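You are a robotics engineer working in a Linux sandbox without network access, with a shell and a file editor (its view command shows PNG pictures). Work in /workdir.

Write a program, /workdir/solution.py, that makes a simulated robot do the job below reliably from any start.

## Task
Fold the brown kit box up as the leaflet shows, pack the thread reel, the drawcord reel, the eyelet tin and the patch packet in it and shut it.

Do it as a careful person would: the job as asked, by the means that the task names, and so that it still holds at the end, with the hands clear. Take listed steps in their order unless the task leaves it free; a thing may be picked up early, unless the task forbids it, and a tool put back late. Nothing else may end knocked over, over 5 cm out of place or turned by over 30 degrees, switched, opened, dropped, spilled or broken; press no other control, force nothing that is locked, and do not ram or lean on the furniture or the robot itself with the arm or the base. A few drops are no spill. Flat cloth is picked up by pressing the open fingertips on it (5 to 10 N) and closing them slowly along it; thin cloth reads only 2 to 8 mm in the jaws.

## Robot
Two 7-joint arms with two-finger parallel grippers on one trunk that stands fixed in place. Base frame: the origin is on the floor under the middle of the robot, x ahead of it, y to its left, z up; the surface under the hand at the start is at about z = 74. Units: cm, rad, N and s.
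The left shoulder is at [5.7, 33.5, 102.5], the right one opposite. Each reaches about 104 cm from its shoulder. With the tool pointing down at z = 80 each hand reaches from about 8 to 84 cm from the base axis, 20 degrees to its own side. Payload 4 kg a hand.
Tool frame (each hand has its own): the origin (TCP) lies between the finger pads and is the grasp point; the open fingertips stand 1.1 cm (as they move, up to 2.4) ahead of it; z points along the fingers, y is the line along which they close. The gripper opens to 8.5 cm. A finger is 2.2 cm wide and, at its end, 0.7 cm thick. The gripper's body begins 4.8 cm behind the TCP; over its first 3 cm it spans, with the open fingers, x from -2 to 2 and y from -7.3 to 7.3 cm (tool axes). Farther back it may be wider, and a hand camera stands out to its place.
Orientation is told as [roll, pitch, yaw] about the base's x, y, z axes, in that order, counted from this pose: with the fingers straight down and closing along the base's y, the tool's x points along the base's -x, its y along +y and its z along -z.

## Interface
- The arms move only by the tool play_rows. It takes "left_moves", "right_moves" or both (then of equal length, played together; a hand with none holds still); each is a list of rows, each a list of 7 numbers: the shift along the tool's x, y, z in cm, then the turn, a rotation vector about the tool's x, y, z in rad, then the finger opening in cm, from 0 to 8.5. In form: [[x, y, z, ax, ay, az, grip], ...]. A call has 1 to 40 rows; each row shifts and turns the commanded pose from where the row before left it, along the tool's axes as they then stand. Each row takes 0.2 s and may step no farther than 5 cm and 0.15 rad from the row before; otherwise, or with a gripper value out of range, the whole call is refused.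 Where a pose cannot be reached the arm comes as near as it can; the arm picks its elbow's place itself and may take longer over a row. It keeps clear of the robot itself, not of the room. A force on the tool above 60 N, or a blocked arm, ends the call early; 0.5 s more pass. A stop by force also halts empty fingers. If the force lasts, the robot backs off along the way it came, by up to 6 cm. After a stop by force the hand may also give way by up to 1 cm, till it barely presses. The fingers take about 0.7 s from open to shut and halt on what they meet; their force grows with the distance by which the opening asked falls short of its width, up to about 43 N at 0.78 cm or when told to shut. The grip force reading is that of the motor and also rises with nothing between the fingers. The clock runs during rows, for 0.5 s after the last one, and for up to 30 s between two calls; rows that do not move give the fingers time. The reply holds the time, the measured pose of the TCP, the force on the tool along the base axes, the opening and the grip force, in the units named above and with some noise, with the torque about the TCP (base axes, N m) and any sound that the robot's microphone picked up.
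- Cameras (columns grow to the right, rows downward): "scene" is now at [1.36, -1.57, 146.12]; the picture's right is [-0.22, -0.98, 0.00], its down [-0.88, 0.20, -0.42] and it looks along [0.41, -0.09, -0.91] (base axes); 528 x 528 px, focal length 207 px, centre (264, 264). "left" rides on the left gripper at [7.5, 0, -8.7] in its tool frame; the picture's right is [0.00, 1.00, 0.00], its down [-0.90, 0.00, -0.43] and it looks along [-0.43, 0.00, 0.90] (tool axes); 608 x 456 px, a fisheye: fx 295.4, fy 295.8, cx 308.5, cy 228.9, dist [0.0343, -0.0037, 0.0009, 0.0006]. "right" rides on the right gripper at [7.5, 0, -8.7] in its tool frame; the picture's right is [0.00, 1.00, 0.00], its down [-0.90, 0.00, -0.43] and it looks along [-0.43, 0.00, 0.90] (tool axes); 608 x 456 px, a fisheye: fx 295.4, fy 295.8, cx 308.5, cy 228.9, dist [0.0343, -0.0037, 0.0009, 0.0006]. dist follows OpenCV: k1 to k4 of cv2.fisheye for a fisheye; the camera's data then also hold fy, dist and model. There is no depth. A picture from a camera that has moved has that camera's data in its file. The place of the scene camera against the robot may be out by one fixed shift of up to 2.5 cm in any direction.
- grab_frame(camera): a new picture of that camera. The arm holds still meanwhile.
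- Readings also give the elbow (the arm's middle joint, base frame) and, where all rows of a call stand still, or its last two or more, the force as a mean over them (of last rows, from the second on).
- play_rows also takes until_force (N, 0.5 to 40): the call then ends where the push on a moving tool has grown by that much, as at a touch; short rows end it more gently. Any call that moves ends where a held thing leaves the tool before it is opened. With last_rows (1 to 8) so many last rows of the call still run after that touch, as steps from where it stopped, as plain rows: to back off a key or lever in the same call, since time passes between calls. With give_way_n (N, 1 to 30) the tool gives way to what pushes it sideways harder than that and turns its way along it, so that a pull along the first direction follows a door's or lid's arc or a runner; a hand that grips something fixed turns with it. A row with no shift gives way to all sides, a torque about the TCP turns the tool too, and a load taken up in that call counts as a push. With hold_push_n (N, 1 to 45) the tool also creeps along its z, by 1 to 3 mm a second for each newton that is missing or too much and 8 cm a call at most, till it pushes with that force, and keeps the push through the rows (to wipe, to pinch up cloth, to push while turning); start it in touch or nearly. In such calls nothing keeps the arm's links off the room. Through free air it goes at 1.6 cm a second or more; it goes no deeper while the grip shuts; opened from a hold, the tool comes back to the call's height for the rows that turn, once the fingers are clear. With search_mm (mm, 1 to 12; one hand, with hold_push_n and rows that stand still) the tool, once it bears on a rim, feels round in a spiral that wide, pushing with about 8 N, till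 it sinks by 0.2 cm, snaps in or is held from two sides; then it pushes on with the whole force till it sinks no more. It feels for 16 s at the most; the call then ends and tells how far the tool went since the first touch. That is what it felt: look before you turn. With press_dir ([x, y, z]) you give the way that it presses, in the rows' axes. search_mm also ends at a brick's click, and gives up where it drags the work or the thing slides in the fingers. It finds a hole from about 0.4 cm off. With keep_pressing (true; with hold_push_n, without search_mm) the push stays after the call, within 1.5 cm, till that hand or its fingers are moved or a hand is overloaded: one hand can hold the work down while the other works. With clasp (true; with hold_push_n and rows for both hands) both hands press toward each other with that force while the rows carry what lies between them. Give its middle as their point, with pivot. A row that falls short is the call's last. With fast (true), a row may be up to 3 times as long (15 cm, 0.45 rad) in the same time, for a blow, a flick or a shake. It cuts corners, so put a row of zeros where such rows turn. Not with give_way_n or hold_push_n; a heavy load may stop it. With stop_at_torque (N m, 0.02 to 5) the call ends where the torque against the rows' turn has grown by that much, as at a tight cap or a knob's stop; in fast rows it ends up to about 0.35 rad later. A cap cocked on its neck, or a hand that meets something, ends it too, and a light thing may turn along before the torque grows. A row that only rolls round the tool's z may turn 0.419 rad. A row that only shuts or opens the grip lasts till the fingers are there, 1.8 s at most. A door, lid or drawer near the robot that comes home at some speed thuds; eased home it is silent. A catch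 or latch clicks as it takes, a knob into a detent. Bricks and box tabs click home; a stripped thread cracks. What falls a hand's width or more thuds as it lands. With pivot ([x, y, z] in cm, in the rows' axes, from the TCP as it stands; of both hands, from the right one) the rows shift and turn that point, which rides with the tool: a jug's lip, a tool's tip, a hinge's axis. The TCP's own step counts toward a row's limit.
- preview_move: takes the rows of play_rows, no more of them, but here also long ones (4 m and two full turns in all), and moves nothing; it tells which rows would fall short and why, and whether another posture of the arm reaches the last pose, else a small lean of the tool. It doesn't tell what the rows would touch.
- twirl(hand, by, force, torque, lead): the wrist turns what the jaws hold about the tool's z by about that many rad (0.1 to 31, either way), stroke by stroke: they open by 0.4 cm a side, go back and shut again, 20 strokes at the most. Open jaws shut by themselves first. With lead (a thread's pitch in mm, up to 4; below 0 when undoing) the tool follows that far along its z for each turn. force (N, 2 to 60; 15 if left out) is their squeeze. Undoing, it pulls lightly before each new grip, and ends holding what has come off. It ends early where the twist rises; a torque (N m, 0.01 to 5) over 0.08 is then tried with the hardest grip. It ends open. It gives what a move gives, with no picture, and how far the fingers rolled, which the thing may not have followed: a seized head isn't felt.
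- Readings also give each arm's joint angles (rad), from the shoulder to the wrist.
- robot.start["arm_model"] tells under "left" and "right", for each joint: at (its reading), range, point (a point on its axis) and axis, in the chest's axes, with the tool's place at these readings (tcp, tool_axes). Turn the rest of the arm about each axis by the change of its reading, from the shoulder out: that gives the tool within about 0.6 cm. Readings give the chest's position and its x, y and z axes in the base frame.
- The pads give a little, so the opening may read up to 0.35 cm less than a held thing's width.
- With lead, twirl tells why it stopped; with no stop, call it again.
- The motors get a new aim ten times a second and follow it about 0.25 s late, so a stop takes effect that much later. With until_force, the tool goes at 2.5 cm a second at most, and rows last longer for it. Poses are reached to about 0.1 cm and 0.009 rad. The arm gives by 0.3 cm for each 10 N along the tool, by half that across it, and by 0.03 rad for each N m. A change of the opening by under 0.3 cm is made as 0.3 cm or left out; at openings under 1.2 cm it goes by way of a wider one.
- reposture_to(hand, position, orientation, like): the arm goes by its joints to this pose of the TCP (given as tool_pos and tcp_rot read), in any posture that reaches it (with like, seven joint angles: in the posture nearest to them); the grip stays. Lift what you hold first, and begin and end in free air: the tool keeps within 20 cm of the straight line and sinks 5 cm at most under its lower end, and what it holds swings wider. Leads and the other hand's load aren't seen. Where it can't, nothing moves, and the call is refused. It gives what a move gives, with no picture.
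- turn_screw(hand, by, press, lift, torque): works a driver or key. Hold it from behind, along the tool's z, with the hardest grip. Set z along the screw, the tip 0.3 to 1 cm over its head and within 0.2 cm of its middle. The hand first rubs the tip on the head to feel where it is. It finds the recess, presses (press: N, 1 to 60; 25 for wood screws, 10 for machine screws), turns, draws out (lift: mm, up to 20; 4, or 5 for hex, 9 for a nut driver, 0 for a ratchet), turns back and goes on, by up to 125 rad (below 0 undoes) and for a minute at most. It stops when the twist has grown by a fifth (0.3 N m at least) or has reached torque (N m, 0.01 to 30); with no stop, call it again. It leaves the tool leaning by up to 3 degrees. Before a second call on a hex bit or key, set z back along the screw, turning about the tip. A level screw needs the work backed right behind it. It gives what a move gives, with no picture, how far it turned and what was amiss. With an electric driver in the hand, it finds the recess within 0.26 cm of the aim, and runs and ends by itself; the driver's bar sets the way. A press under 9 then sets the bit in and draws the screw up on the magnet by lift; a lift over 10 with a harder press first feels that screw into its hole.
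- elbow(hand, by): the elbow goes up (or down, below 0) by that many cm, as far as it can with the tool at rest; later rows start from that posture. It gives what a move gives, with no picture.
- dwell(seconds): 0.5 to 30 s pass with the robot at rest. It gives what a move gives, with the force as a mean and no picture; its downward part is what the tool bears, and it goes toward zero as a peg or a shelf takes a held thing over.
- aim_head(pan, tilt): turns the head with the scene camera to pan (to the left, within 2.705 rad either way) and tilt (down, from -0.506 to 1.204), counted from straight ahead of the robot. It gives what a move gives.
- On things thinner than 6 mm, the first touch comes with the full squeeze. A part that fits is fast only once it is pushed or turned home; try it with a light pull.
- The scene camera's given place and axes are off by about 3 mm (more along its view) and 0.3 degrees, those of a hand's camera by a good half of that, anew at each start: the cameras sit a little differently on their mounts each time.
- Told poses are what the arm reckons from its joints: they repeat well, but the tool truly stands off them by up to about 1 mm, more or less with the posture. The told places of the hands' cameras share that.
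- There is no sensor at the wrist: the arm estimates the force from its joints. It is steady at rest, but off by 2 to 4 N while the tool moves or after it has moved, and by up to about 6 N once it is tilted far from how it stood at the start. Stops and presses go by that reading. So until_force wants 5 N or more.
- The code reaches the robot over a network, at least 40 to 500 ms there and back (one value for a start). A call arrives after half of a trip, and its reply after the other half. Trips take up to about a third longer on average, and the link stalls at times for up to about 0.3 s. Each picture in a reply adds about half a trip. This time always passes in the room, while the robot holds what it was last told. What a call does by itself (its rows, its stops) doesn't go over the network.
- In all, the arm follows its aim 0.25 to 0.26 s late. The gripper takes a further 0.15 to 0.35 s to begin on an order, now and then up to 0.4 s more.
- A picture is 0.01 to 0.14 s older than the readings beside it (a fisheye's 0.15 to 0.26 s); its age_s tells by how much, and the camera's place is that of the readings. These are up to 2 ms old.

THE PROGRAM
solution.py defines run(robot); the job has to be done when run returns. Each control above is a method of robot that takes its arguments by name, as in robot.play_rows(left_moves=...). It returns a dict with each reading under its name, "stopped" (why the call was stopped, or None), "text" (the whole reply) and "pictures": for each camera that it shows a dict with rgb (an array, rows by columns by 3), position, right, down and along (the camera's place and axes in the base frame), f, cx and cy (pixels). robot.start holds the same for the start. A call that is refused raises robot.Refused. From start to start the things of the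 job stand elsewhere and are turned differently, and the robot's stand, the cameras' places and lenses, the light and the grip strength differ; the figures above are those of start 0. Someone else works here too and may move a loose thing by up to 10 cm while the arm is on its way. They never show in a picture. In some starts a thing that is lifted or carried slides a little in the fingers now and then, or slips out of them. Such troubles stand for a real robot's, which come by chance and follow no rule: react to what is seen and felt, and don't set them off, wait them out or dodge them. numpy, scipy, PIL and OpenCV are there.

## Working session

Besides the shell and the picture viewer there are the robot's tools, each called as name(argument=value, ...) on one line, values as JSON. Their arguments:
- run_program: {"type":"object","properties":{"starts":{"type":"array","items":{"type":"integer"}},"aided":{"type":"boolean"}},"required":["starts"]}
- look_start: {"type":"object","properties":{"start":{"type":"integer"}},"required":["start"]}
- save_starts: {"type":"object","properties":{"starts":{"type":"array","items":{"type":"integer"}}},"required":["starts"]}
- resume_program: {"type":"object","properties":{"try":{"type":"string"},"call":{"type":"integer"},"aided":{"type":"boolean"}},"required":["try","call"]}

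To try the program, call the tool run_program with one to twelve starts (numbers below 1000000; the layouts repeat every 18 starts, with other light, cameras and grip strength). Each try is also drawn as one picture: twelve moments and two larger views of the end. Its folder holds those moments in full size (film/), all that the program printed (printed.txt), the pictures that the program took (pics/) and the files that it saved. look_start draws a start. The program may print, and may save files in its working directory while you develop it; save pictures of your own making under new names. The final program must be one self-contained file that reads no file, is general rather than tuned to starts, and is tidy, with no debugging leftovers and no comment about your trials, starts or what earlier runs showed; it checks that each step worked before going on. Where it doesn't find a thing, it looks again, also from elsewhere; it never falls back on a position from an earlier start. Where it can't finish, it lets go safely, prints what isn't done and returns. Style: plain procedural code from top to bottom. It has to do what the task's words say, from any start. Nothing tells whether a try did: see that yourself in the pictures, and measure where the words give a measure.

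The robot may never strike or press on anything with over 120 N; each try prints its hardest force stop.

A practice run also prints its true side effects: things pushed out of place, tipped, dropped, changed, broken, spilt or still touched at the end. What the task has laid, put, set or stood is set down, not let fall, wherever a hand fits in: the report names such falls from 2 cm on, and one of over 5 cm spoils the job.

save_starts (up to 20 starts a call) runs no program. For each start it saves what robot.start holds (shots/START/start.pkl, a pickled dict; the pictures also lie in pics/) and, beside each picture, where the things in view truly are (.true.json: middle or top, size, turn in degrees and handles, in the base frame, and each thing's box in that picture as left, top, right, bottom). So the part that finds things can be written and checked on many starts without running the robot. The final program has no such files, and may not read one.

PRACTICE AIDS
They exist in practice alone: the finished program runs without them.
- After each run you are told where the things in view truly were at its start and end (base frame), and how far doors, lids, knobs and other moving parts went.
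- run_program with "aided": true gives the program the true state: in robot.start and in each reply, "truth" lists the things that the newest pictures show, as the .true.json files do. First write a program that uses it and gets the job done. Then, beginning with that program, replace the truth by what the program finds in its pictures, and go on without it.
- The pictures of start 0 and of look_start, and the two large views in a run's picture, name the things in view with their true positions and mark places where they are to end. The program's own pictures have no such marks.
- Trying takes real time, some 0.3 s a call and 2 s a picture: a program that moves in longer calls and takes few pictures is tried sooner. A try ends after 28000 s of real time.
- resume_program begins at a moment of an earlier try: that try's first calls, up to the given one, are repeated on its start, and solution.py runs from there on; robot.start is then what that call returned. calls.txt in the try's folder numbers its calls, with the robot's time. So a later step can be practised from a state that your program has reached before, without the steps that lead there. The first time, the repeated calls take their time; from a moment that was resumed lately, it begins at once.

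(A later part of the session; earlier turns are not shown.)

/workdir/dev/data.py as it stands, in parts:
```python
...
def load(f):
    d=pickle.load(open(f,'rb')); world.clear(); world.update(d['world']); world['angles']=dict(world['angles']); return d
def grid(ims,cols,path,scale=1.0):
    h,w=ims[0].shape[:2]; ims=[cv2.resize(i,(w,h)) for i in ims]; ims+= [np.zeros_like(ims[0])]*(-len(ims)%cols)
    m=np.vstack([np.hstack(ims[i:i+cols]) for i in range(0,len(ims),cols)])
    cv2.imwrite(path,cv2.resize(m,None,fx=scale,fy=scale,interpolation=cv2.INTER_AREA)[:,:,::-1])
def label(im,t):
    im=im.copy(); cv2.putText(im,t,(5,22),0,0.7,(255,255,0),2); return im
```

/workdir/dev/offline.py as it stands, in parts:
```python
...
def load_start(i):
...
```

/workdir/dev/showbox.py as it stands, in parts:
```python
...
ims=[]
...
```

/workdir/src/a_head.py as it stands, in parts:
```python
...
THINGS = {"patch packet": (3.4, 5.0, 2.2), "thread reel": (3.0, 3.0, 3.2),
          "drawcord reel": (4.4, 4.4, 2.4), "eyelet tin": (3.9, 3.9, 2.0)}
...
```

```bash
cd /workdir && cat src/f_fold.py
```

```text
# ---------------------------------------------------------------------------- hands at the card

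SHUT_FINGERS = np.array([[x, y * side, z] for x in (-1.1, 1.1) for side in (-1, 1)
                         for y, z in ((0.55, 0), (1.25, -0.6), (1.25, -3.0))])


def against(point, normal, axes, gap=0.0):
    """The pose in which the shut fingers lie against a panel, at a point of its middle plane."""
    return tip_pose(point + normal * (MIDDLE + gap - (SHUT_FINGERS @ axes.T @ normal).min()), axes)


def on_face(hinge, angle, radius, axes, gap=0.0):
    """The fingers against the outer face of a panel that stands at `angle`, `radius` from its crease."""
    crease, flat, first = hinge
    return against(crease + radius * (flat * cos(angle) + first * sin(angle)), flat * sin(angle) - first * cos(angle), axes, gap)


def on_edge(hinge, angle, length, axes):
    """The back of the upright fingers against the edge of a rising panel."""
    crease, flat, _ = hinge
    return tip_pose(crease + flat * (length * cos(angle) + 1.3) + UP * max(0.15, length * sin(angle) - 1.8), axes)


def lid_slope():
    """How steeply the back wall rises from the table."""
    return max(0.0, world["angles"]["back wall"] - world["angles"]["floor"])


def holding_path(spot, axes):
    """From above down to a spot of the card; a spot on the raised lid is taken down with it."""
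    if spot[1] < -8.15 and lid_slope() > 10:
        path = [tip_pose(tipped([*spot, 1.3], -a), axes) for a in np.linspace(lid_slope() + 5, 0, 5)]
        return [shifted(path[0], 5 * UP), *path]
    return [tip_pose([*spot, z], axes) for z in (12.0, 1.3)]


def holds_for(hand, spots, card, upright=False):
    """Ways to set the shut fingers on a spot that has the table under it, leaning to the hand's own side, clear of the given card."""
    leans = [(0, 0)] * upright + [(0, 25), (0, 15), (0, 35), (20, 15), (-20, 15), (20, 25), (-20, 25), (20, 35), (-20, 35), (0, 45), (-20, 45), (20, 45)]
    all_axes = [attitude(side, lean_x, lean_y * outward(hand)) for lean_x, lean_y in leans for side in (0, 90, 180, 270)]
    spots = [spot for spot in spots if (from_box([*spot, 0]) - world["edge"][0]) @ world["edge"][1] > 2.0]
    balls = hand_balls(0.0)

    def is_clear(spot, axes):
        middles = (balls[:, :3] - UP * tip_reach(0)) @ axes.T + [*spot, 0.4]
        return ball_gap(middles, balls[:, 3], card, np.zeros(len(card))) > 0.2

    holds = [(spot, axes) for spot in spots for axes in all_axes if is_clear(spot, axes)]
    if not holds:
        raise Failed("there is no spot at which to hold the box")
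    return holds


def make_way(hand, q):
    """Park the other hand if it stands where this one is to go, or in its way."""
    beside, sizes = arm_balls(other(hand), joints(other(hand))[None], aim(other(hand))[2])
    if ball_gap(*arm_balls(hand, q[None], 0.0), beside[0], sizes)[0] < 3 or sweep_gap(hand, joints(hand), q, 0.0) < 0:
        park(other(hand))


def take_places(hand, options, spots, newtons, brace=(0, 0, 0), card=None):
    """The other hand holds the card down at one of the spots, and this one goes to the first pose of
    the option that has the most room beside it. Gives that option's number."""
    holder = other(hand)
    holds = holds_for(holder, spots, raised_points() if card is None else card)
    (number, q), (hold, hold_q), margin = best_pair(hand, options, [holding_path(*each) for each in holds])
    if margin < 0:
        raise Failed("there is no room for both hands at the box")
    for each in HANDS:
        rise(each, 12.0)
    make_way(holder, hold_q)
    travel(holder, holding_path(*holds[hold])[0], hold_q)
    look(holder)
    move(holder, *holding_path(*holds[hold]), step=2.0)
    press_down(holder, newtons, brace)
    if holds[hold][0][1] < -8.15:
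        world["angles"]["floor"] = world["angles"]["back wall"]
    travel(hand, options[number][0], q)
    return number


def pad_at(hinge, out, height, axes):
    """The fingers a little open, with the pad of the outer one facing a crease from `out` away."""
    crease, flat, _ = hinge
    axes = turn(np.cross(UP, flat), 5.5) @ axes
    return tip_pose(crease * [1, 1, 0] + flat * out + UP * height, axes, 5.0, (0, 2.5 * np.sign(flat @ axes[:, 1]), 0))


def scoop(hand, hinge, length, axes, squeeze, top):
    """Lift a flat panel by its edge: a finger's pad, pressed on the table, pushes against the edge and
    goes up along its arc. True if the panel came along."""
    def at(out, height):
        return pad_at(hinge, out, height, axes)

    move(hand, at(length + 0.8, 3.0), at(length + 0.8, 0.7))
    move(hand, at(length + 0.8, -0.25), step=0.3, rest=2)
    floor = measured(hand)[0][2] - at(0, 0)[0][2]
    if (fingertips(hand) + 2.5 * box_axes() @ hinge[1] - world["edge"][0]) @ world["edge"][1] < 0:
        floor = max(floor, 0.12)
    arc = [at((length - squeeze) * cos(a), (length - squeeze / 2) * sin(a) + floor) for a in np.linspace(0, top, 16)[1:]]
    move(hand, at(length + 0.8, floor - 0.2), at(length - squeeze, floor - 0.2), step=0.5, rest=2)
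    move(hand, *arc[:5], rest=2)
    lifted = force(hand) @ box_axes() @ hinge[1] > 6
    move(hand, *arc[5:], rest=3)
    move(hand, at(length + 0.5, length), at(length + 3.5, length + 1.0), step=1.5)
    set_opening(hand, 0.0)
    return lifted


# ---------------------------------------------------------------------------- room to work

# Where each step puts the fingers: hand, X, Y, the least and the most distance from that hand's
# shoulder, and whether the fingers go down to the table's level there.
FINGER_SPOTS = {
    "near side, left hand": [("left", -14.2, 3, 26, 69, True), ("left", -4.3, 3, 26, 70, True)],
    "near side, right hand": [("right", -14.2, -3, 26, 69, True), ("left", 0, 0, 24, 83, True)],
    "far side, right hand": [("right", 14.2, -3, 26, 69, True), ("left", -7, 2, 24, 78, True)],
    "front ears": [("left", -11.5, 10.5, 20, 76, False), ("left", 11.5, 10.5, 20, 74, False)],
    "back ears": [("right", -11.5, -10.5, 20, 76, False), ("right", 11.5, -10.5, 20, 76, False)],
    "front wall": [("left", 0, 20.5, 26, 69, True), ("left", 0, 6, 26, 64, True)],
    "lid": [("right", -12.8, -25, 26, 69, True), ("right", 12.8, -25, 26, 69, True), ("right", 0, -34.2, 26, 69, True),
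            ("left", 0, -19, 24, 83, True), ("left", 0, 11.5, 26, 69, False), ("left", 0, -3, 26, 74, True)],
}


def laid_out(points, boxes):
    """For each box pose, where points of the box frame lie over the table."""
    c, s = cos(boxes[:, 2:]), sin(boxes[:, 2:])
    return np.stack([boxes[:, :1] + c * points[:, 0] - s * points[:, 1], boxes[:, 1:2] + s * points[:, 0] + c * points[:, 1]], -1)


def clearances(places):
    """For places over the table: how far they are inside its edge, from the leaflet, and from the loose things."""
    middle, normal = world["edge"]
    foot, axes, _ = world["leaflet"]
    along = np.clip((places - foot[:2]) @ axes[:2, 0], -21, 21)
    behind = np.clip((places - foot[:2]) @ unit(axes[:2, 2]), 0, 20)
    nearest = foot[:2] + along[..., None] * axes[:2, 0] + behind[..., None] * unit(axes[:2, 2])
    things = [np.linalg.norm(places - place[:2], axis=-1) - THINGS[name][1] / 2 for name, (place, _) in world["things"].items()]
    return (places - middle[:2]) @ normal[:2], np.linalg.norm(places - nearest, axis=-1), np.min([np.full(places.shape[:-1], 99.0), *things], 0)


def room_for(step, boxes):
    """For each box pose, the margin in cm by which the hands have room for a step.
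    Low fingers must be well on the table or well off it, so as not to catch on its edge."""
    spots = FINGER_SPOTS[step]
    places = laid_out(np.array([spot[1:3] for spot in spots], float), boxes)
    inside, to_leaflet, to_things = clearances(places)
    margins = [to_leaflet.min(1) - 2.5, to_things.min(1) - 1.8]
    for k, (hand, _, _, least, most, low) in enumerate(spots):
        reach = np.linalg.norm(places[:, k] - shoulder_of(hand)[:2], axis=1)
        margins += [(reach - least) / 1.5, (most - reach) / 1.5] + [np.abs(inside[:, k] + 1.2) - 2.0, inside[:, k] + 7] * low
    return np.min(margins, 0)


def best_place(step):
    """The pose near the present one with room for this step and, as far as can be, for the later ones."""
    box, steps = world["box"], list(FINGER_SPOTS)
    outline = cv2.convexHull(card_points()[:, :2].astype(np.float32))[:, 0].astype(float)
    outline = np.vstack([[0, 0], [3, -21], outline, (outline + np.roll(outline, 1, 0)) / 2])
    grid = np.stack(np.meshgrid(np.arange(-12, 12.1, 0.75), np.arange(-18, 18.1, 1.5), np.arange(-15, 21, 3.0)), -1)
    boxes = grid.reshape(-1, 3) + [box[0], box[1], 0]
    score = 4 * np.minimum(room_for(step, boxes), 1.5) - 0.06 * np.linalg.norm((boxes - box) * [1, 1, 0.5], axis=1) - 0.03 * np.abs(boxes[:, 2])
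    for later in steps[max(2, steps.index(step) + 1):]:
        score += np.clip(room_for(later, boxes), -4, 1.5) * (0.2 if later == "lid" else 1.0)
    for share in (0.5, 1.0):
        inside, to_leaflet, to_things = clearances(laid_out(outline, box + share * (boxes - box)))
        score += 40 * np.minimum(np.minimum(np.minimum(to_leaflet, to_things).min(1) - 2.0 * share, inside[:, :2].min(1) - 8.5 * share), 0)
    return boxes[score.argmax()]


def carried(pose, start, end):
    """A pose that rides along while the box goes from one place to another."""
    spin = turn(UP, end[2] - start[2])
    return spin @ (pose[0] - from_box([0, 0, 0], start)) + from_box([0, 0, 0], end), spin @ pose[1], pose[2]


def slide_box(goal):
    """Slide the blank over the table with a fingertip on its floor and one on its lid."""
    start, spots = world["box"], {"left": [(0, 3), (4, 3)], "right": [(0, -22), (5, -22), (5, -16)]}
    end = start + (goal - start) * [1.1, 1.1, 1.25]
    holds = {hand: holds_for(hand, spots[hand], raised_points(), True) for hand in HANDS}
    options = {hand: [[*holding_path(*hold), carried(holding_path(*hold)[-1], start, end)] for hold in holds[hand]] for hand in HANDS}
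    *chosen, margin = best_pair("left", options["left"], options["right"])
    if margin < 0:
        raise Failed("there is no room to slide the box")
    for hand in HANDS:
        rise(hand, 12.0)
    for hand, (number, q) in zip(HANDS, chosen):
        make_way(hand, q)
        travel(hand, options[hand][number][0], q)
    look("right")
    move_hands({hand: holding_path(*holds[hand][number]) for hand, (number, _) in zip(HANDS, chosen)})
    for hand in HANDS:
        press_down(hand, 9)
    move_hands({hand: [carried(aim(hand), start, box) for box in np.linspace(start, end, 6)[1:]] for hand in HANDS}, step=0.8, rest=2)
    move_hands({hand: [(measured(hand)[0], *aim(hand)[1:]), shifted(aim(hand), 14 * UP)] for hand in HANDS})
    world["box"] = goal
    find_box([take_picture(hand) for hand in HANDS], 5.0, 12.0)


def make_room(step):
    """Slide the box to a better place for as long as the hands lack room for a step."""
    for _ in range(4):
        room, goal = room_for(step, world["box"][None])[0], best_place(step)
        if room > min(0.3, room_for(step, goal[None])[0] - 0.7):
            return
        slide_box(goal)


# ---------------------------------------------------------------------------- folding

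SPRING = 0.64  # the share of a further bend that a crease keeps


def fold_up(name, hand, length, alongs, spots, overbend, wanted):
    """Raise a flat panel and bend it past its place, until it springs back into the wanted range of angles."""
    radius = min(3.4, length - 1.35)
    flat = PANELS[name][1]
    choices = [(along, attitude(side + 90 * abs(flat[0]))) for along in alongs for side in (0, 180)]
    options = []
    for along, axes in choices:
        hinge = crease_of(name) + along * np.abs(np.cross(flat, UP)), flat, UP
        options.append([pad_at(hinge, length + 0.8, height, axes) for height in (12, 0)] +
                       [on_edge(hinge, 0, length, axes), on_face(hinge, overbend, radius, axes)])
    lying = dict(world["angles"], floor=world["angles"]["back wall"])
    along, axes = choices[take_places(hand, options, spots, 38 if "side" in name else 33, flat, raised_points(lying))]
    squeeze, target, underbend, last = 1.2, np.mean(wanted), np.mean(wanted) - 22, None
    for _ in range(7):
        look(hand, name)
        angle, hinge = world["angles"][name], hinge_of(name, along)
        if wanted[0] - 3 * (last == "in" and overbend >= 174) <= angle <= wanted[1]:
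            return
        if angle > 15:
            set_opening(hand, 0.0)
        if angle > wanted[1]:
            underbend -= (last == "out") * min(25, (angle - target) / SPRING)
            back = [on_face((hinge[0], -flat, UP), 180 - a, radius, axes) for a in (angle + 25, angle, underbend)]
            move(hand, shifted(back[0], 6 * UP), *back, step=1.0, rest=2)
            move(hand, back[1], back[0], step=1.0)
            last, world["angles"][name] = "out", target
        elif angle > 15 or scoop(hand, hinge, length, axes, squeeze, 60):
            overbend = min(174, overbend + (last == "in" and angle > target - 25) * (target - angle) / SPRING)
            rising = [on_edge(hinge, a, length, axes) for a in range(0, 90, 10)]
            bending = [on_face(hinge, a, radius, axes) for a in np.linspace(90, overbend, 9)]
            move(hand, rising[0])
            move(hand, *rising, *bending, step=1.0, rest=2)
            wait(5)
            move(hand, *bending[::-2], shifted(bending[0], 3.5 * box_axes() @ flat), step=1.5)
            last, world["angles"][name] = "in", target
        else:
            squeeze = min(squeeze + 0.3, 1.9)
        rise(hand, 12.0)
    raise Failed(f"the {name} could not be folded")


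def fold_side(which):
    sign = -1 if which == "near" else 1
    hand = "left" if which == "near" and world["edge"][0][0] - shoulder_of("right")[0] < 30 else "right"
    make_room(f"{which} side, {hand} hand")
    fold_up(which + " side", hand, 5.1, [y * outward(hand) for y in (1, 3, 5)],
            [(-sign * x, y * outward(hand)) for y in (0, -2) for x in (0, 1.5, 3)], 168.0, (87, 97))


def fold_ears(which):
    """Swing both ears at one end of the box in, past square, so that they stay about square."""
    hand, end = ("left", 1) if which == "front" else ("right", -1)
    make_room(which + " ears")
    names = {-1: f"near {which} ear", 1: f"far {which} ear"}

    def path(sign, axes, angles):
        return [on_face(hinge_of(names[sign], -0.8 * sign), a, 3.7, axes) for a in angles]

    # A finger that leans over a fresh ear would tilt the side in and jam the ear on the wall beside it.
    leans = [(0, 0), (0, 10), (0, 20), (0, 30)] + [(10, 0), (-10, 0), (20, 0), (-20, 0)] * (which == "back")
    choices = [attitude(side, lean_x, lean_y * end) for lean_x, lean_y in leans for side in (0, 90, 180, 270)]
    options = [[shifted(path(-1, axes, [-45])[0], 9 * UP), *path(-1, axes, (-45, 100, 160)), *path(1, axes, (-45, 100, 160))] for axes in choices]
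    axes = choices[take_places(hand, options, [(0, -end * y) for y in (4, 2, 0)], 30)]
    overbend = {-1: 157.0, 1: 157.0}
    for attempt in range(4):
        look(hand, *names.values(), "near side", "far side")
        short = [sign for sign in names if world["angles"][names[sign]] < 84]
        if not short:
            break
        for sign in short:
            angle = world["angles"][names[sign]]
            overbend[sign] = min(170, overbend[sign] + (attempt > 0 and angle > 60) * (91 - angle) / SPRING)
            start = path(sign, axes, [angle - 45])[0]
            move(hand, shifted(start, 7 * UP), start)
            move(hand, *path(sign, axes, np.linspace(angle - 45, overbend[sign], 16)), step=1.2, rest=2)
            wait(4)
            move(hand, *path(sign, axes, np.linspace(overbend[sign], 65, 8)), step=1.5)
            rise(hand, 9.0)
            world["angles"][names[sign]] = 91.0
        move(hand, tip_pose([0, 10 * end, 13], axes))
    else:
        raise Failed(f"the {which} ears could not be folded")
    for side in ("near side", "far side") if which == "back" else ():
        nudge = [on_face(hinge_of(side, -5.5), a, 3.4, axes) for a in (60, 97)]
        move(hand, shifted(nudge[0], 6.5 * UP), nudge[0])
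        move(hand, nudge[1], step=0.7, rest=2)
        move(hand, nudge[0], shifted(nudge[0], 6.5 * UP), step=2.0)
        world["angles"][side] = 91.5


def press_wall_top(hand, axes, pry, lean):
    """The fingertips pry the inner wall flush with a steady force, while their knuckle presses the wall's top
    down until the tabs click, and then a little more. The arm must not be asked to give by more than 3.5 cm."""
    knuckle, seating = (0, 1.3 * np.sign(axes[1, 1]), -3.95), 0
    place = np.array([0, to_box(fingertips(hand))[1] + 1.5 + pry / 16])
    for height in (5.7, 5.2, 4.9, 4.6, 4.3, 4.0, 3.7, 3.4, 3.1, 2.8, 2.55, 2.3, 2.1, 1.9, 1.7):
        pose = tip_pose([*place, height], turn(X, np.interp(height, [3.7, 4.6, 5.2], [lean, 0.7 * lean, 0])) @ axes, 0, knuckle)
        if seating > 2 or np.linalg.norm(force(hand)) > (46 if seating else 53) and height < 5.7 or np.linalg.norm(pose[0] - measured(hand)[0]) > 3.6:
            return
        move(hand, pose, step=0.1, rest=3)
        seating += world["clicks"] >= 2
        place += np.clip(((force(hand) @ box_axes())[:2] + [0, 7 if seating else pry]) / 18, -0.4, 0.4)
        if np.linalg.norm(force(other(hand))) > 46:
            press_down(other(hand), 37, -Y)


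def fold_front():
    """Raise the front wall and roll the inner wall over the ears, down until its tabs click into the floor."""
    hand, parts = "left", ("front wall", "wall top", "inner wall")
    if world["angles"]["front wall"] > 80:
        return
    make_room("front wall")
    hinge = hinge_of("front wall")

    def rolled(angle, axes):
        top = hinge[0] + 5.1 * UP + 0.7 * (UP * cos(angle / 2) - Y * sin(angle / 2))
        return on_face((top, UP, -Y), angle, 3.3, turn(X, -np.interp(angle, [0, 60, 120, 175], [0, 20, 20, 0])) @ axes)

    def raised(angle, axes):
        spin = turn(X, angle)
        return on_face((hinge[0] + 5.8 * spin @ Y, spin @ Y, spin @ UP), 60, 3.0, turn(X, -np.interp(angle, [30, 90], [33, 20])) @ axes)

    def behind(height, axes):
        return tip_pose([0, 19.9, height], turn(X, -15) @ axes)

    inner, choices = (crease_of("inner wall"), Y, UP), [attitude(side) for side in (0, 180)]
    options = [[pad_at(inner, 5.55, 12, axes), pad_at(inner, 5.55, 0, axes), behind(1.3, axes), raised(60, axes),
                rolled(100, axes), rolled(150, axes), tip_pose([0, 6.6, 1.2], turn(X, 6.5) @ axes)] for axes in choices]
    axes = choices[take_places(hand, options, [(0, -y) for y in (4, 3, 2)], 40, Y)]
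    look(hand)

    # The inner wall's crease is worked soft first: were the wall top to give before it, the tabs would jam on the floor.
    if sum(world["angles"][part] for part in parts) < 20:
        if not any(scoop(hand, inner, 4.75, axes, squeeze, 75) for squeeze in (1.2, 1.5, 1.8)):
            raise Failed("the front wall could not be lifted")
    world["angles"].update(zip(parts, (55.0, 20.0, 80.0)))
    move(hand, behind(6, axes), behind(1.3, axes))
    press_down(other(hand), 37, -Y)
    move(hand, *[raised(a, axes) for a in range(0, 91, 10)], *[rolled(a, axes) for a in range(75, 151, 15)], step=1.0, rest=2)

    move(hand, tip_pose([0, 5.6, 2.3], axes), tip_pose([0, 6.9, 2.2], axes), step=0.3, rest=3)
    world["clicks"] = 0
    for pry, lean in ((18, 6.5), (14, 7.5), (23, 6.5)):
        if world["clicks"] < 2:
            press_wall_top(hand, axes, pry, lean)
    move(hand, tip_pose([0, to_box(fingertips(hand))[1], 2.2], axes), step=0.3, rest=2)
    move(hand, tip_pose([0, 4.5, 2.4], axes), step=0.5)
    rise(hand, 12.0)
    if world["clicks"] == 0:
        raise Failed("the inner wall's tabs did not click in")
    world["angles"].update(zip(parts, (90.0, 92.0, 87.0)))


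def raise_back():
    """Crease the back wall: it is held down while the tray is tipped up against it. The tray then
    stays tipped, with the lid flat on the table."""
    hand = "left"
    make_room("lid")

    def pushing(angle, axes, gap):
        return against(tipped([0, 8.15, 2.6], angle), turn(X, angle) @ Y, axes, gap)

    choices = [attitude(side, 0, lean) for lean in (35, 45) for side in (0, 180, 90, 270)]
    options = [[shifted(pushing(0, axes, 2), 10 * UP), *[pushing(a, axes, 0) for a in (0, 45, 93)]] for axes in choices]
    swept = np.concatenate([raised_points(dict(world["angles"], **{"floor": a, "back wall": a})) for a in (0, 30, 60, 93)])
    axes = choices[take_places(hand, options, [(0, -11.8)], 30, card=swept)]
    look(hand)
    start = world["angles"]["floor"]
    move(hand, pushing(start, axes, 1.5))
    move(hand, pushing(start, axes, -0.5), step=0.5, rest=2)
    move(hand, *[pushing(a, axes, -0.5) for a in np.linspace(start, 93, 20)], step=1.5, rest=2)
    wait(10)
    move(hand, *[pushing(a, axes, -0.5) for a in range(88, 54, -5)], step=1.5, rest=2)
    move(hand, pushing(55, axes, 2), step=0.5, rest=2)
    world["angles"].update({"floor": 41.0, "back wall": 41.0})
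    rise(hand, 19.0)
    look(hand, "floor")
    if world["angles"]["back wall"] < 20:
        raise Failed("the back wall could not be raised")


def fold_wing(which):
    sign = -1 if which == "near" else 1
    fold_up(which + " wing", "right", 4.1, (-2.2, -4.2), [(-sign * x, y) for y in (-20, -18, -22) for x in (0, 2, 4)], 162.0, (92, 101))


def fold_flap():
    """The flap is left short of square: its spring against the inner wall is what keeps the lid shut."""
    fold_up("flap", "right", 4.24, (0,), [(0, y) for y in (-20, -18, -22)], 124.0, (62, 76))


def lower_tray():
    """Push the tipped tray back onto its floor; the back wall and the lid rise behind it."""
    hand = "right"
    rise("left", 17.0)
    park("left")
    rise(hand, 24.0)
    start = world["angles"]["floor"]

    def pushing(angle, axes):
        return tip_pose(tipped([0, -1, 0.7], angle), axes)

    choices = [attitude(side, 0, -15) for side in (0, 180)]
    axes = choices[go_to(hand, [[shifted(pushing(start + 8, axes), 14 * UP), pushing(start + 8, axes), pushing(0, axes)] for axes in choices])]
    look(hand, "floor")
    start = world["angles"]["floor"]
    if start > 5:
        move(hand, shifted(pushing(start + 10, axes), 8 * UP), pushing(start + 10, axes))
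        move(hand, *[pushing(a, axes) for a in np.linspace(start + 5, 0, 10)], step=0.6, rest=3)
        world["angles"]["floor"] = 0.0
        rise(hand, 24.0)
        look(hand, "floor")
    if world["angles"]["floor"] > 5:
        raise Failed("the tray could not be set back on its floor")
    park(hand)
```

```bash
cd /workdir && cat src/g_pack.py src/h_run.py dev/truth.py dev/hooks.py dev/build.sh dev/data.py dev/evalbox.py dev/evalthings.py dev/lg.sh
```

```text
# ---------------------------------------------------------------------------- packing and shutting

# Where each thing goes in the tray, and the bearing of the hand camera there (box frame).
PLACES = {"patch packet": ((-2.9, -3.2), 45), "thread reel": ((3.2, -3.5), 135),
          "drawcord reel": ((2.9, 2.5), 45), "eyelet tin": ((-3.1, 2.6), 135)}


def is_packed(name):
    return name in world["things"] and np.abs(to_box(world["things"][name][0])[:2]).max() < 7


def pack(name):
    """Take a thing from the table and set it down in its corner of the tray."""
    hand, (width, length, _), (spot, bearing) = "left", THINGS[name], PLACES[name]
    if is_packed(name):
        return
    world["fetching"] = name

    def holding(place, side, lean, height, opening):
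        return tip_pose([*place[:2], 0], turn(UP, side) @ attitude(0, lean), opening, (0, 0, -0.9))[0] + UP * (height + 0.9), \
            box_axes() @ turn(UP, side) @ attitude(0, lean), opening

    def taking(side, lean, height, opening=width + 2.4):
        place, yaw = world["things"][name]
        return holding(to_box(place), side + (length > width) * (yaw - world["box"][2]), lean, height, opening)

    choices = [(side, put, lean) for lean in (0, 15, -15) for side in range(0, 360, 180 if length > width else 30) for put in (bearing, bearing + 180)]
    options = [[taking(side, lean, 12), taking(side, lean, 0.5), holding(spot, put, lean, 9, width), holding(spot, put, lean, 0.8, width + 0.8)]
               for side, put, lean in choices]
    side, put, lean = choices[go_to(hand, options)]
    look_at_thing(hand, name)
    move(hand, taking(side, lean, 12), taking(side, lean, 4.5))
    if move(hand, taking(side, lean, 0.5), step=0.5, until_force=9):
        raise Failed(f"the fingers met something beside the {name}")
    move(hand, taking(side, lean, 0.5, width - 0.4), rest=3)
    held = measured(hand)[2]
    if abs(held - width) > 0.5 or world["now"][hand + "_grasp_force"] < 8:
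        raise Failed(f"the {name} was not caught")
    move(hand, taking(side, lean, 8.0, width - 0.4), step=1.5)
    del world["things"][name]
    move(hand, holding(spot, put, lean, 8.0, width - 0.4), step=2.0)
    look(hand)
    move(hand, holding(spot, put, lean, 8.0, width - 0.4), holding(spot, put, lean, 2.8, width - 0.4), step=1.5)
    move(hand, holding(spot, put, lean, 0.6, width - 0.4), step=0.4, until_force=6)
    set_opening(hand, width + 0.8)
    rise(hand, 13.0)
    world["things"][name] = from_box([*spot, 0.3]), world["box"][2] + put
    look_at_thing(hand, name)
    if not is_packed(name):
        raise Failed(f"the {name} is not in the box")


def shut_lid():
    """The right hand brings the lid over while the left one stops the tray and tucks the flap in."""
    back, top = hinge_of("back wall"), (crease_of("back wall") + 5.14 * UP, UP, Y)
    start = world["angles"]["back wall"] - 10

    def at_front(y, z, axes):
        return against(np.array([0, y - MIDDLE, MIDDLE + z]), Y, axes)

    stops = [attitude(side, lean, 45) for lean in (0, -20) for side in (0, 180, 90, 270)]
    pushes = [attitude(side, lean, -45) for lean in (0, -20, 20) for side in (0, 180)]
    stop_options = [[at_front(10, 12, axes), at_front(8.3, 4, axes), at_front(6.9, 6.6, axes)] for axes in stops]
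    push_options = [[shifted(on_face(back, start, 18.5, axes, 3), 10 * UP - 6 * box_axes() @ Y), on_face(back, start, 18.5, axes),
                     on_face(back, 92, 15, axes), on_face(top, 75, 7, axes), on_face(top, 93, 13, axes)] for axes in pushes]
    stop = stops[go_to("left", stop_options)]
    push = pushes[go_to("right", push_options)]
    look("left")

    def press(*poses):
        move("right", *poses, step=0.6, rest=2)
        if np.linalg.norm(force("right")) > 16:
            raise Failed("the lid caught on the box's rim")

    move("left", at_front(9.5, 4, stop), at_front(8.35, 4, stop), step=1.5)
    move("right", on_face(back, start, 21, push, 3), on_face(back, start, 18.5, push))
    move("right", *[on_face(back, a, np.interp(a, [60, 92], [18.5, 15]), push) for a in np.linspace(start, 92, 13)], step=1.5)
    for angles in ((20, 36), (42, 48), (56, 64)):
        press(*[on_face(top, a, np.interp(a, [0, 60], [10, 7]), push) for a in angles])
    move("left", at_front(11, 4, stop), at_front(11, 7.3, stop), step=1.5)
    press(on_face(top, 72, 7, push))
    look("left")
    move("left", at_front(9, 7, stop), at_front(6.8, 6.6, stop), step=0.7, rest=2)
    press(on_face(top, 80, 7, push))
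    move("left", at_front(8.8, 6.5, stop), at_front(8.8, 4, stop), at_front(8.35, 4, stop), step=0.7)
    for angle, radius in ((84, 8), (87, 10), (90, 12.5), (94.5, 13)):
        press(on_face(top, angle, radius, push))
    wait(2)
    world["angles"].update({"back wall": 88.0, "lid": 94.5, "flap": 85.0})
    move("right", shifted(aim("right"), 2 * UP), step=0.5)
    rise("right", 20.0)
    move("left", at_front(11, 4, stop))
    rise("left", 16.0)
    wait(3)
    look("left", "lid")
    if world["angles"]["back wall"] + world["angles"]["lid"] < 174:
        raise Failed("the lid did not stay shut")


# ---------------------------------------------------------------------------- the job

def begin(robot):
    start = robot.start
    world.update({"robot": robot, "now": start, "arms": start["arm_model"], "chest": np.array(start["chest position"]),
                  "chest axes": np.array(start["chest axes"]).T, "table": 74.0, "things": {}, "angles": dict.fromkeys(PANELS, 0.0)})
    world["aim"] = {hand: (*measured(hand)[:2], 8.5) for hand in HANDS}


def let_go():
    """Open the fingers if they hold something, and take both hands up."""
    world["fetching"] = None
    for hand in HANDS:
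        try:
            if aim(hand)[2] > 1:
                set_opening(hand, min(8.5, measured(hand)[2] + 1.2))
            rise(hand, 20.0)
        except Failed as trouble:
            print(f"The {hand} hand could not be raised: {trouble}")


STEPS = [("fold the near side up", fold_side, "near"), ("fold the far side up", fold_side, "far"),
         ("fold the front ears in", fold_ears, "front"), ("fold the back ears in", fold_ears, "back"),
         ("fold and lock the front wall", fold_front), ("raise the back wall", raise_back),
         ("fold the near wing", fold_wing, "near"), ("fold the far wing", fold_wing, "far"), ("fold the flap", fold_flap),
         ("set the tray on its floor", lower_tray), *[(f"pack the {name}", pack, name) for name in THINGS], ("shut the lid", shut_lid)]


def run(robot):
    begin(robot)
    done, failures, surveyed = 0, 0, False
    while done < len(STEPS) and failures < 4:
        what, step, *arguments = STEPS[done]
        try:
            if not surveyed:
                survey()
            step(*arguments)
            done, failures, surveyed = done + 1, 0, True
        except (Failed, robot.Refused) as trouble:
            print(f"Trying to {what}: {trouble}")
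            failures, surveyed = failures + 1, False
            let_go()
    let_go()
    print("Not done: " + "; ".join(step[0] for step in STEPS[done:]) if done < len(STEPS) else "The box is folded, packed and shut.")
def use_truth():
    b=true_box()
    if b is None: log('   no truth for the box'); return
    world['angles'].update(true_angles()); world['box']=true_box()
def true_things():
    for n in THINGS:
        if n in DEV['fresh']: world['things'][n]=(np.array([*DEV['T'][n]['centre'][:2],74.]),DEV['T'][n]['yaw']+90.*(DEV['T'][n]['size'][0]<DEV['T'][n]['size'][1]))
def look(hand,*names):
    p=take_picture(hand); keep('look',pics=[p],names=names,hand=hand); old=world['box']; use_truth()
    if np.linalg.norm((world['box']-old)*[1,1,0.3])>2.5: raise Failed('the box has been moved')
def find_box(pictures,reach,turns):
    keep('find',pics=pictures); use_truth(); return True
def find_all(pictures):
    keep('all',pics=pictures); use_truth(); true_things()
    if len(world['things'])<4:
        call('grab_frame',camera='scene'); true_things()
    log('   edge',world['edge'][0],'leaflet',world['leaflet'][0],world['things']); return True
def look_at_thing(hand,name):
    p=take_picture(hand); keep('thing',pics=[p],name=name); old=world['things'][name][0]; true_things()
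    if np.linalg.norm((world['things'][name][0]-old)[:2])>2.5: raise Failed('the thing has been moved')

# ======== dev hooks
import json, time, traceback, pickle, sys
np.set_printoptions(precision=2, suppress=True, linewidth=200)
DEV = {'T': {}, 'n': 0, 'fresh': set(), 'k': 0}
LOG=None
def log(*a):
    global LOG
    LOG=LOG or open('log.txt','w'); print(*a,file=LOG,flush=True)
TN={'near side':'right side','far side':'left side','near front ear':'right front ear','far front ear':'left front ear','near back ear':'right back ear','far back ear':'left back ear','front wall':'front wall','wall top':'wall top','inner wall':'inner wall','back wall':'back wall','lid':'lid','near wing':'right lid wing','far wing':'left lid wing','flap':'lid flap'}
SH=dict(zip(TN,'Ns Fs Nfe Ffe Nbe Fbe FW WT IW BW Lid Nw Fw Fl'.split()))
def dev_take(r):
    if 'truth' in r:
        DEV['fresh']=set()
        for t in r['truth']: DEV['T'][t['name']]=t; DEV['fresh'].add(t['name'])
def true_angles():
    A={n:DEV['T']['brown kit box '+t]['now'] for n,t in TN.items() if 'brown kit box '+t in DEV['fresh']}
    if 'brown kit box' in DEV['fresh']: A['floor']=float(DEV['T']['brown kit box'].get('tilt',0))
    return A
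def true_box():
    A=dict(world['angles'],**true_angles()); pl=placings(A); P=[]
    for n,t in TN.items():
        if 'brown kit box '+t in DEV['fresh']:
            ax,sh=pl[PANELS[n][0]]; c=crease_of(n)
            if 'wing' in n: c[1]=-20.92
            P.append((DEV['T']['brown kit box '+t]['pivot'][:2],(ax@c+sh)[:2]))
    if len(P)<3: return None
    A=np.array([p[0] for p in P]); B=np.array([p[1] for p in P])
    a=A-A.mean(0); c=B-B.mean(0); yaw=np.degrees(np.arctan2((c[:,0]*a[:,1]-c[:,1]*a[:,0]).sum(),(a*c).sum()))
    return np.array([*(A-B@turn(UP,yaw)[:2,:2].T).mean(0),yaw])
def dev_state(full=False):
    s=''; last=DEV.setdefault('ang',{})
    for n,a in true_angles().items():
        if full or abs(a-last.get(n,0))>0.9: s+=f" {SH.get(n,'tilt')}={a:.0f}"; last[n]=a
    v=true_box() if DEV['T'] else None
    if v is not None and (full or (np.abs(v-DEV.get('bv',0))*[1,1,0.3]).max()>0.2): s+=f" box={np.round(v,1)}"; DEV['bv']=v
    for n in THINGS:
        if n in DEV['fresh']:
            t=DEV['T'][n]; v=np.array([*t['centre'],t.get('tilt',0)/10])
            if np.abs(v-DEV.get(n,v)).max()>0.25: s+=f" {n.split()[0]}={v}"; DEV[n]=v
            DEV.setdefault(n,v)
    return s
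_call=call
def call(control, **a):
    try: r=_call(control, **a)
    except Exception as e:
        DEV['n']+=1; log('#',DEV['n'],control,'RAISED',str(e)[:200]); raise
    DEV['n']+=1; dev_take(r)
    f=sys._getframe(1); names=[]
    while f and f.f_code.co_name not in('run','_run'):
        if f.f_code.co_name not in('move','move_hands','<lambda>','<listcomp>','<genexpr>','take_picture','_take_picture'): names.append(f.f_code.co_name)
        f=f.f_back
    hs=[a['hand']] if 'hand' in a else [h for h in HANDS if h+'_moves' in a]
    s=f"#{DEV['n']} {'<'.join(names[:2])} "
    if hs and 'box' in world and 'left_tool_pos' in r:
        for h in hs:
            s+=f"{h[0]}{np.round(to_box(fingertips(h)),1)} F{np.round(force(h)@box_axes()).astype(int)}"+(f" w{r[h+'_opening']:.2f} g{r[h+'_grasp_force']:.0f}" if r[h+'_opening']>0.3 else '')
        if len(hs)==1 and np.linalg.norm(force(other(h)))>44: s+=f" H{np.round(force(other(h))@box_axes()).astype(int)}"
        if control=='reposture_to' and np.abs(joints(h)-a['like']).max()>0.3: s+=f" dq{np.abs(joints(h)-a['like']).max():.2f}"
    else: s+=a.get('camera',control)
    s+=dev_state()
    if r['stopped']: s+=' touch' if 'as much as was asked' in r['stopped'] else ' STOP '+r['stopped'][:150]
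    if 'out of reach' in r['text']: s+=' SHORT'
    if r.get('heard'): s+=f" <<{r['heard']}>>"
    log(s)
    return r
def plain_world(): return {k:(dict(v) if isinstance(v,dict) else v) for k,v in world.items() if k not in('robot',)}|{'now':{k:v for k,v in world['now'].items() if k not in('pictures','truth','text')}}
def keep(tag,**more):
    DEV['k']+=1
    d={'truth':{n:DEV['T'][n] for n in DEV['fresh']},'true angles':true_angles(),'true box':true_box() if DEV['T'] else None,'world':plain_world(),'call':DEV['n'],**more}
    pickle.dump(d,open(f"look{DEV['n']:04d}_{tag}.pkl",'wb'))
for _n in ('best_way','best_pair'):
    def _w(f=globals()[_n],n=_n):
        def g(*a,**k):
            r=f(*a,**k)
            if r[-1]<1.5: log('   margin',n,a[0],round(r[-1],2),[int(x[0]) for x in r[:2]] if n=='best_pair' else r[0])
            return r
        return g
    globals()[_n]=_w()
_best_place=best_place
def best_place(step):
    g=_best_place(step); log('   place',step,world['box'],np.round(room_for(step,world['box'][None]),1),'->',g,[round(room_for(s,g[None])[0],1) .item() for s in FINGER_SPOTS]); return g
def _step(what,f,i):
    def g(*a):
        log(f"== {i} {what} t={world['now']['time']:.0f} call {DEV['n']}"); pickle.dump(plain_world(),open(f"state{DEV['n']:04d}_{i}.pkl",'wb'))
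        try: return f(*a)
        except Failed as e: log('   FAILED',e); raise
    return g
STEPS=[(s[0],_step(s[0],s[1],i),*s[2:]) for i,s in enumerate(STEPS)]
_begin=begin
def begin(robot):
    dev_take(robot.start); _begin(robot)
cd /workdir; cat src/*.py dev/hooks.py "$@" > solution.py; python3 -m py_compile solution.py
exec(open('/workdir/dev/offline.py').read())
def load(f):
    d=pickle.load(open(f,'rb')); world.clear(); world.update(d['world']); world['angles']=dict(world['angles']); return d
def grid(ims,cols,path,scale=1.0):
    h,w=ims[0].shape[:2]; ims=[cv2.resize(i,(w,h)) for i in ims]; ims+= [np.zeros_like(ims[0])]*(-len(ims)%cols)
    m=np.vstack([np.hstack(ims[i:i+cols]) for i in range(0,len(ims),cols)])
    cv2.imwrite(path,cv2.resize(m,None,fx=scale,fy=scale,interpolation=cv2.INTER_AREA)[:,:,::-1])
def label(im,t):
    im=im.copy(); cv2.putText(im,t,(5,22),0,0.7,(255,255,0),2); return im
exec(open('/workdir/dev/data.py').read())
def truth_of(d):
    A=dict(dict.fromkeys(PANELS,0.),**world['angles']); A.update(d['true angles']); return d['true box'],A
for run in sys.argv[1:]:
    out=[]; F=sorted(glob.glob(f'runs/{run}/look*_look.pkl'))
    for f in F:
        d=load(f); b,A=truth_of(d); names=list(d['names']); p=d['pics'][0]
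        if b is None: continue
        if 20<world['angles']['back wall']<80 and not names and world['angles']['floor']>5: names=['floor']
        if A['lid']>30 and 'lid' not in names: world['angles'].update({'back wall':91.,'lid':72.}); names=[]
        t=time.time(); v=edge_view(p); s,a,q=fit_box([v],world['box'],names,11,20); t=time.time()-t
        lifts=np.arange(-0.8,0.81,0.1); e=edges_for(v,s,a); sc=[]
        for L in lifts:
            v2=dict(v,eye=v['eye']-L*UP); k=v2['eye'][2]/v['eye'][2]; v2['step']=v['step']*k; v2['corner']=v['eye'][:2]+(v['corner']-v['eye'][:2])*k
            s2=best_pose([v2],s,a,0.4,0.04,[0]); sc.append((fit_of([v2],s2,a)[0],L,s2))
        _,L,s2=max(sc,key=lambda x:x[0]); c=np.array([0,-7 if a['floor']<10 else -18,0])
        out.append(dict(f=f,hand=d['hand'],names=names,err=from_box(c,s)-from_box(c,b),err3=from_box(c,s2)-from_box(c,b)+L*UP,yaw=s[2]-b[2],q=q,t=t,axes=np.array([p['right'],p['down'],p['along']]),
            ang={n:(a[n],A[n]) for n in names+['back wall']*('floor' in names or 'lid' in names)}))
    pickle.dump(out,open(f'/tmp/eval_{run}.pkl','wb'))
exec(open('/workdir/dev/data.py').read())
R={}; k=int(sys.argv[1]); F=sorted(glob.glob('runs/0[56]*/look*_all.pkl')); seen=set(); G=[]
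for f in F:
    d=pickle.load(open(f,'rb')); key=(f.split('_')[1],round(d['world']['angles']['front wall']/60),round(d['world']['angles']['back wall']/30))
    if key not in seen and 'leaflet' in d['world']: seen.add(key); G.append(f)
G=G if k==0 else sorted(glob.glob('runs/0[56]*/look*_thing.pkl'))
for f in G:
    d=load(f); t=time.time()
    for n in ([d['name']] if k else THINGS):
        if n not in d['truth']: continue
        T=d['truth'][n]; c=np.array([*T['centre'][:2],74.]); mid,reach=(c+[2,-3,0],14) if k else (np.array([52,0,74.]),45)
        others=[np.array(d['truth'][m]['centre']) for m in list(THINGS)[:list(THINGS).index(n)] if m in d['truth']]
        s,p,b=max((find_upright(pic,n,mid,reach,others) for pic in d['pics']),key=lambda x:x[0]); fs,fp,_=max((find_upright(pic,n,mid,reach,others+[c]) for pic in d['pics']),key=lambda x:x[0])
        e=np.linalg.norm(p-c); R.setdefault(n,[]).append((s,fs,e,abs((b-T['yaw'])%180-90) if 'packet' in n else 0))
        if e>0.9 or fs>0.7*s: print('  ',f[5:-4],n,round(s,2),round(fs,2),fp[:2],round(e,1),T.get('tilt'))
for n,v in R.items(): v=np.array(v); print(n,len(v),'true',np.percentile(v[:,0],[0,10,50]),'false',np.percentile(v[:,1],[50,100]),'err',np.percentile(v[:,2],[50,100]),v[:,3].max().round())
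# lg.sh run step [n] : condensed log of a step's first attempt
awk -v s="$2" '/^== /{on=($2==s && !seen); if(on)seen=1} on' /workdir/runs/$1/log.txt | grep -v "look<\|rise<\|travel<\|set_opening<\|survey\|   edge" | sed 's/<[a-z_]* / /; s/  */ /g' | cut -c1-125 | head -${3:-60}
```

```bash
cd /workdir && cat dev/offline.py dev/evalshow.py dev/showbox.py; ls runs | tail -20; cat > /tmp/v1.py <<'E'
exec(open('/workdir/dev/data.py').read())
F=sorted(glob.glob('runs/06*/look*_all.pkl')); ims=[]; seen=set()
for f in F:
    k=f.split('/')[1].split('_')[1]
    if k in seen: continue
    seen.add(k); d=load(f); ims.append(label(d['pics'][0]['rgb'],f[5:-8]))
    if len(ims)==4: break
grid(ims,2,'pics/m.png')
E
python /tmp/v1.py
```

```text
import pickle,json,glob,time,sys
for f in sorted(glob.glob('/workdir/src/*.py')): exec(compile(open(f).read(),f,'exec'))
np.set_printoptions(precision=2,suppress=True,linewidth=200)
def load_start(i):
    s=pickle.load(open(f'/workdir/shots/{i}/start.pkl','rb'))
    T={}
    for c in ['scene','left','right']:
        for t in json.load(open(f'/workdir/shots/{i}/pics/000_{c}.true.json'))['things']: T[t['name']]=t
    world.clear(); world.update({'now':s,'arms':s['arm_model'],'chest':np.array(s['chest position']),'chest axes':np.array(s['chest axes']).T,'table':74.0})
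    b=T['brown kit box']; world['box']=np.array([b['centre'][0],b['centre'][1],(b['yaw'])%360-180])
    world['aim']={h:(np.array(s[h+'_tool_pos']),TOOL_DOWN,8.5) for h in HANDS}
    return s,T
import pickle,sys,numpy as np
np.set_printoptions(precision=2,suppress=True,linewidth=200)
AE={}
for run in sys.argv[1:]:
    O=pickle.load(open(f'/tmp/eval_{run}.pkl','rb')); s=f"{run} n{len(O)} q{np.percentile([o['q'] for o in O],[0,50])} t{np.mean([o['t'] for o in O]):.1f}"
    for h in ('left','right'):
        H=[o for o in O if o['hand']==h and np.linalg.norm(o['err'])<1.2]; off=np.median([o['axes']@o['err3'] for o in H],0); R=np.array([o['err3']-off@o['axes'] for o in H])
        s+=f" | {h[0]} off{off} res{R.std(0)} max{np.abs(R[:,:2]).max():.2f} yaw{np.abs([o['yaw'] for o in H]).max():.1f}"
    print(s)
    for o in O:
        bad={n:(round(a),round(t)) for n,(a,t) in o['ang'].items() if abs(a-t)>(9 if t<0 else 5)}
        for n,(a,t) in o['ang'].items():
            if t>15: AE.setdefault(n.split()[-1],[]).append(a-t)
        if np.linalg.norm(o['err'])>0.8 or bad or abs(o['yaw'])>1.5: print('    ',o['f'][-13:-9],o['hand'][0],o['err'][:2],round(o['yaw'],1),round(o['q'],2),bad)
print({n:(len(v),np.percentile(v,[5,50,95])) for n,v in AE.items()})
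exec(open('/workdir/dev/data.py').read())
ims=[]
for a in sys.argv[1:]:
    run,n=a.split(':'); d=load(glob.glob(f'runs/{run}/look{int(n):04d}*')[0]); p=d['pics'][0]
    A=dict(world['angles']); A.update(d['true angles']); b=d['true box']; v=edge_view(p); b=settled([v],b,A); e=edges_for(v,b,A)
    F=v['sharp']; g=np.arange(840)*v['step']; rgb=top_view(p,v['corner'],0,0,g,g).astype(np.uint8)
    im=np.dstack([np.clip(np.hypot(F[...,0],F[...,1])*130,0,255)]*3).astype(np.uint8); im[F[...,2]==0]=(0,0,70)
    q=cast_down(v['eye'],e[0]@box_axes(b).T+[b[0],b[1],0],e[1])[0]; q=(np.c_[q.real,q.imag]-v['corner'])/v['step']
    for r,c in q: cv2.circle(im,(int(round(c)),int(round(r))),1,(255,40,0),-1)
    c=np.clip(((from_box([0,0,0],b)[:2]-v['corner'])/v['step']).astype(int),215,625)
    ims.append(np.vstack([label(x[c[0]-200:c[0]+200,c[1]-215:c[1]+215][::-1,::-1].copy(),a[4:]) for x in (rgb,im)]))
grid(ims,4,'pics/m.png',1.0)
053_start2
054_start2
055_start2
056_start2
057_start2
058_start2
059_start1
059_start2
059_start4
059_start6
060_start13
060_start2
060_start4
060_start5
060_start6
060_start8
061_start13
061_start2
061_start4
061_start5
```

View /workdir/pics/m.png

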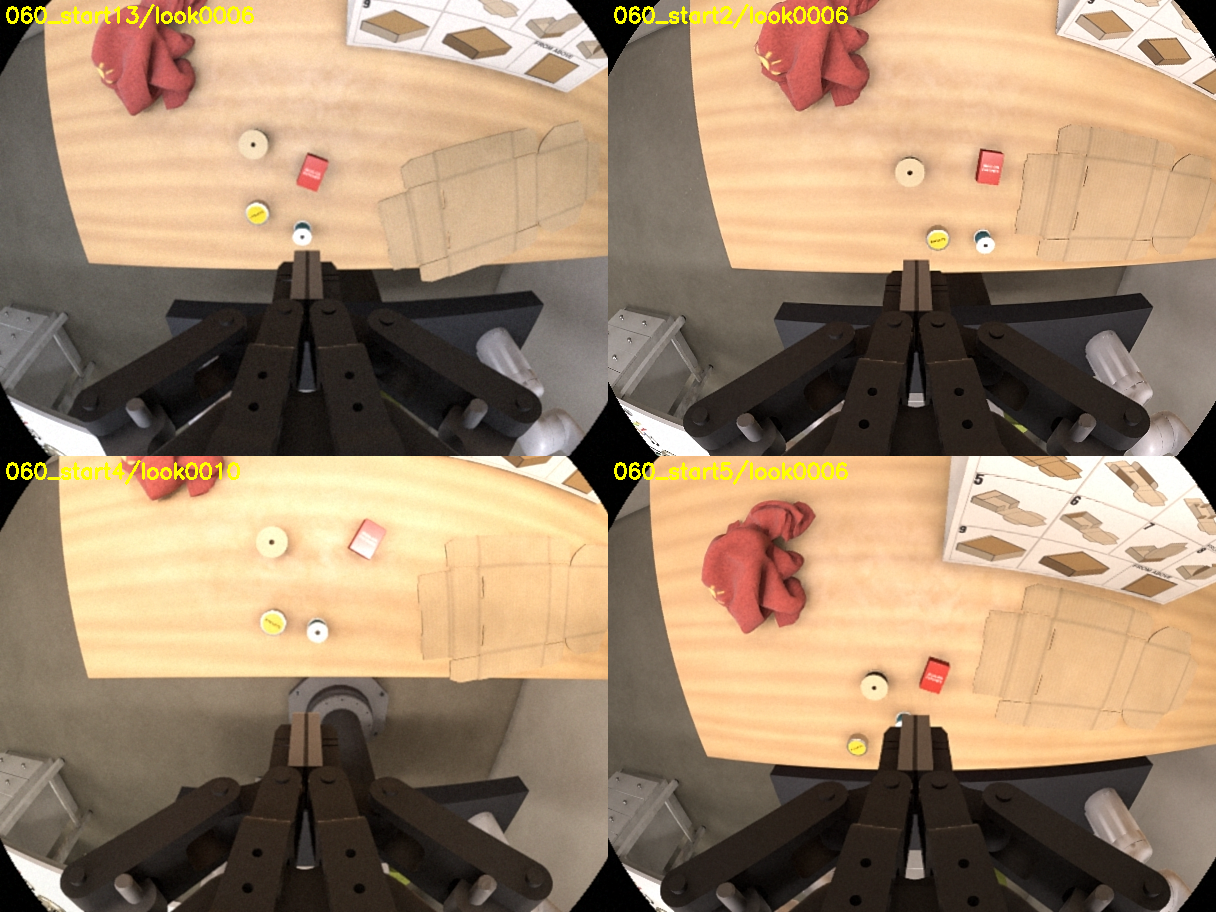

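```bash
cd /workdir && cat > /tmp/v2.py <<'E'
exec(open('/workdir/dev/data.py').read())
rows={n:[] for n in THINGS}
for i in range(18):
    s,T=load_start(i)
    for n in THINGS:
        best=None
        for c in ('left','right','scene'):
            for t in json.load(open(f'shots/{i}/pics/000_{c}.true.json'))['things']:
                if t['name']==n:
                    k=[k for k in t if 'box' in k][0]; l,u,r,b=t[k]
                    if best is None or (r-l)*(b-u)>best[0]: best=((r-l)*(b-u),c,(l+r)/2,(u+b)/2)
        if best is None: rows[n].append(np.zeros((66,66,3),np.uint8)); continue
        im=s['pictures'][best[1]]['rgb']; rows[n].append(cv2.resize(cv2.getRectSubPix(im,(44,44),best[2:]),(66,66),interpolation=cv2.INTER_CUBIC))
grid(sum(rows.values(),[]),18,'pics/m.png')
E
python /tmp/v2.py
```

```text
Traceback (most recent call last):
  File "/tmp/v2.py", line 10, in <module>
    k=[k for k in t if 'box' in k][0]; l,u,r,b=t[k]
      ~~~~~~~~~~~~~~~~~~~~~~~~~~~~^^^
IndexError: list index out of range
```

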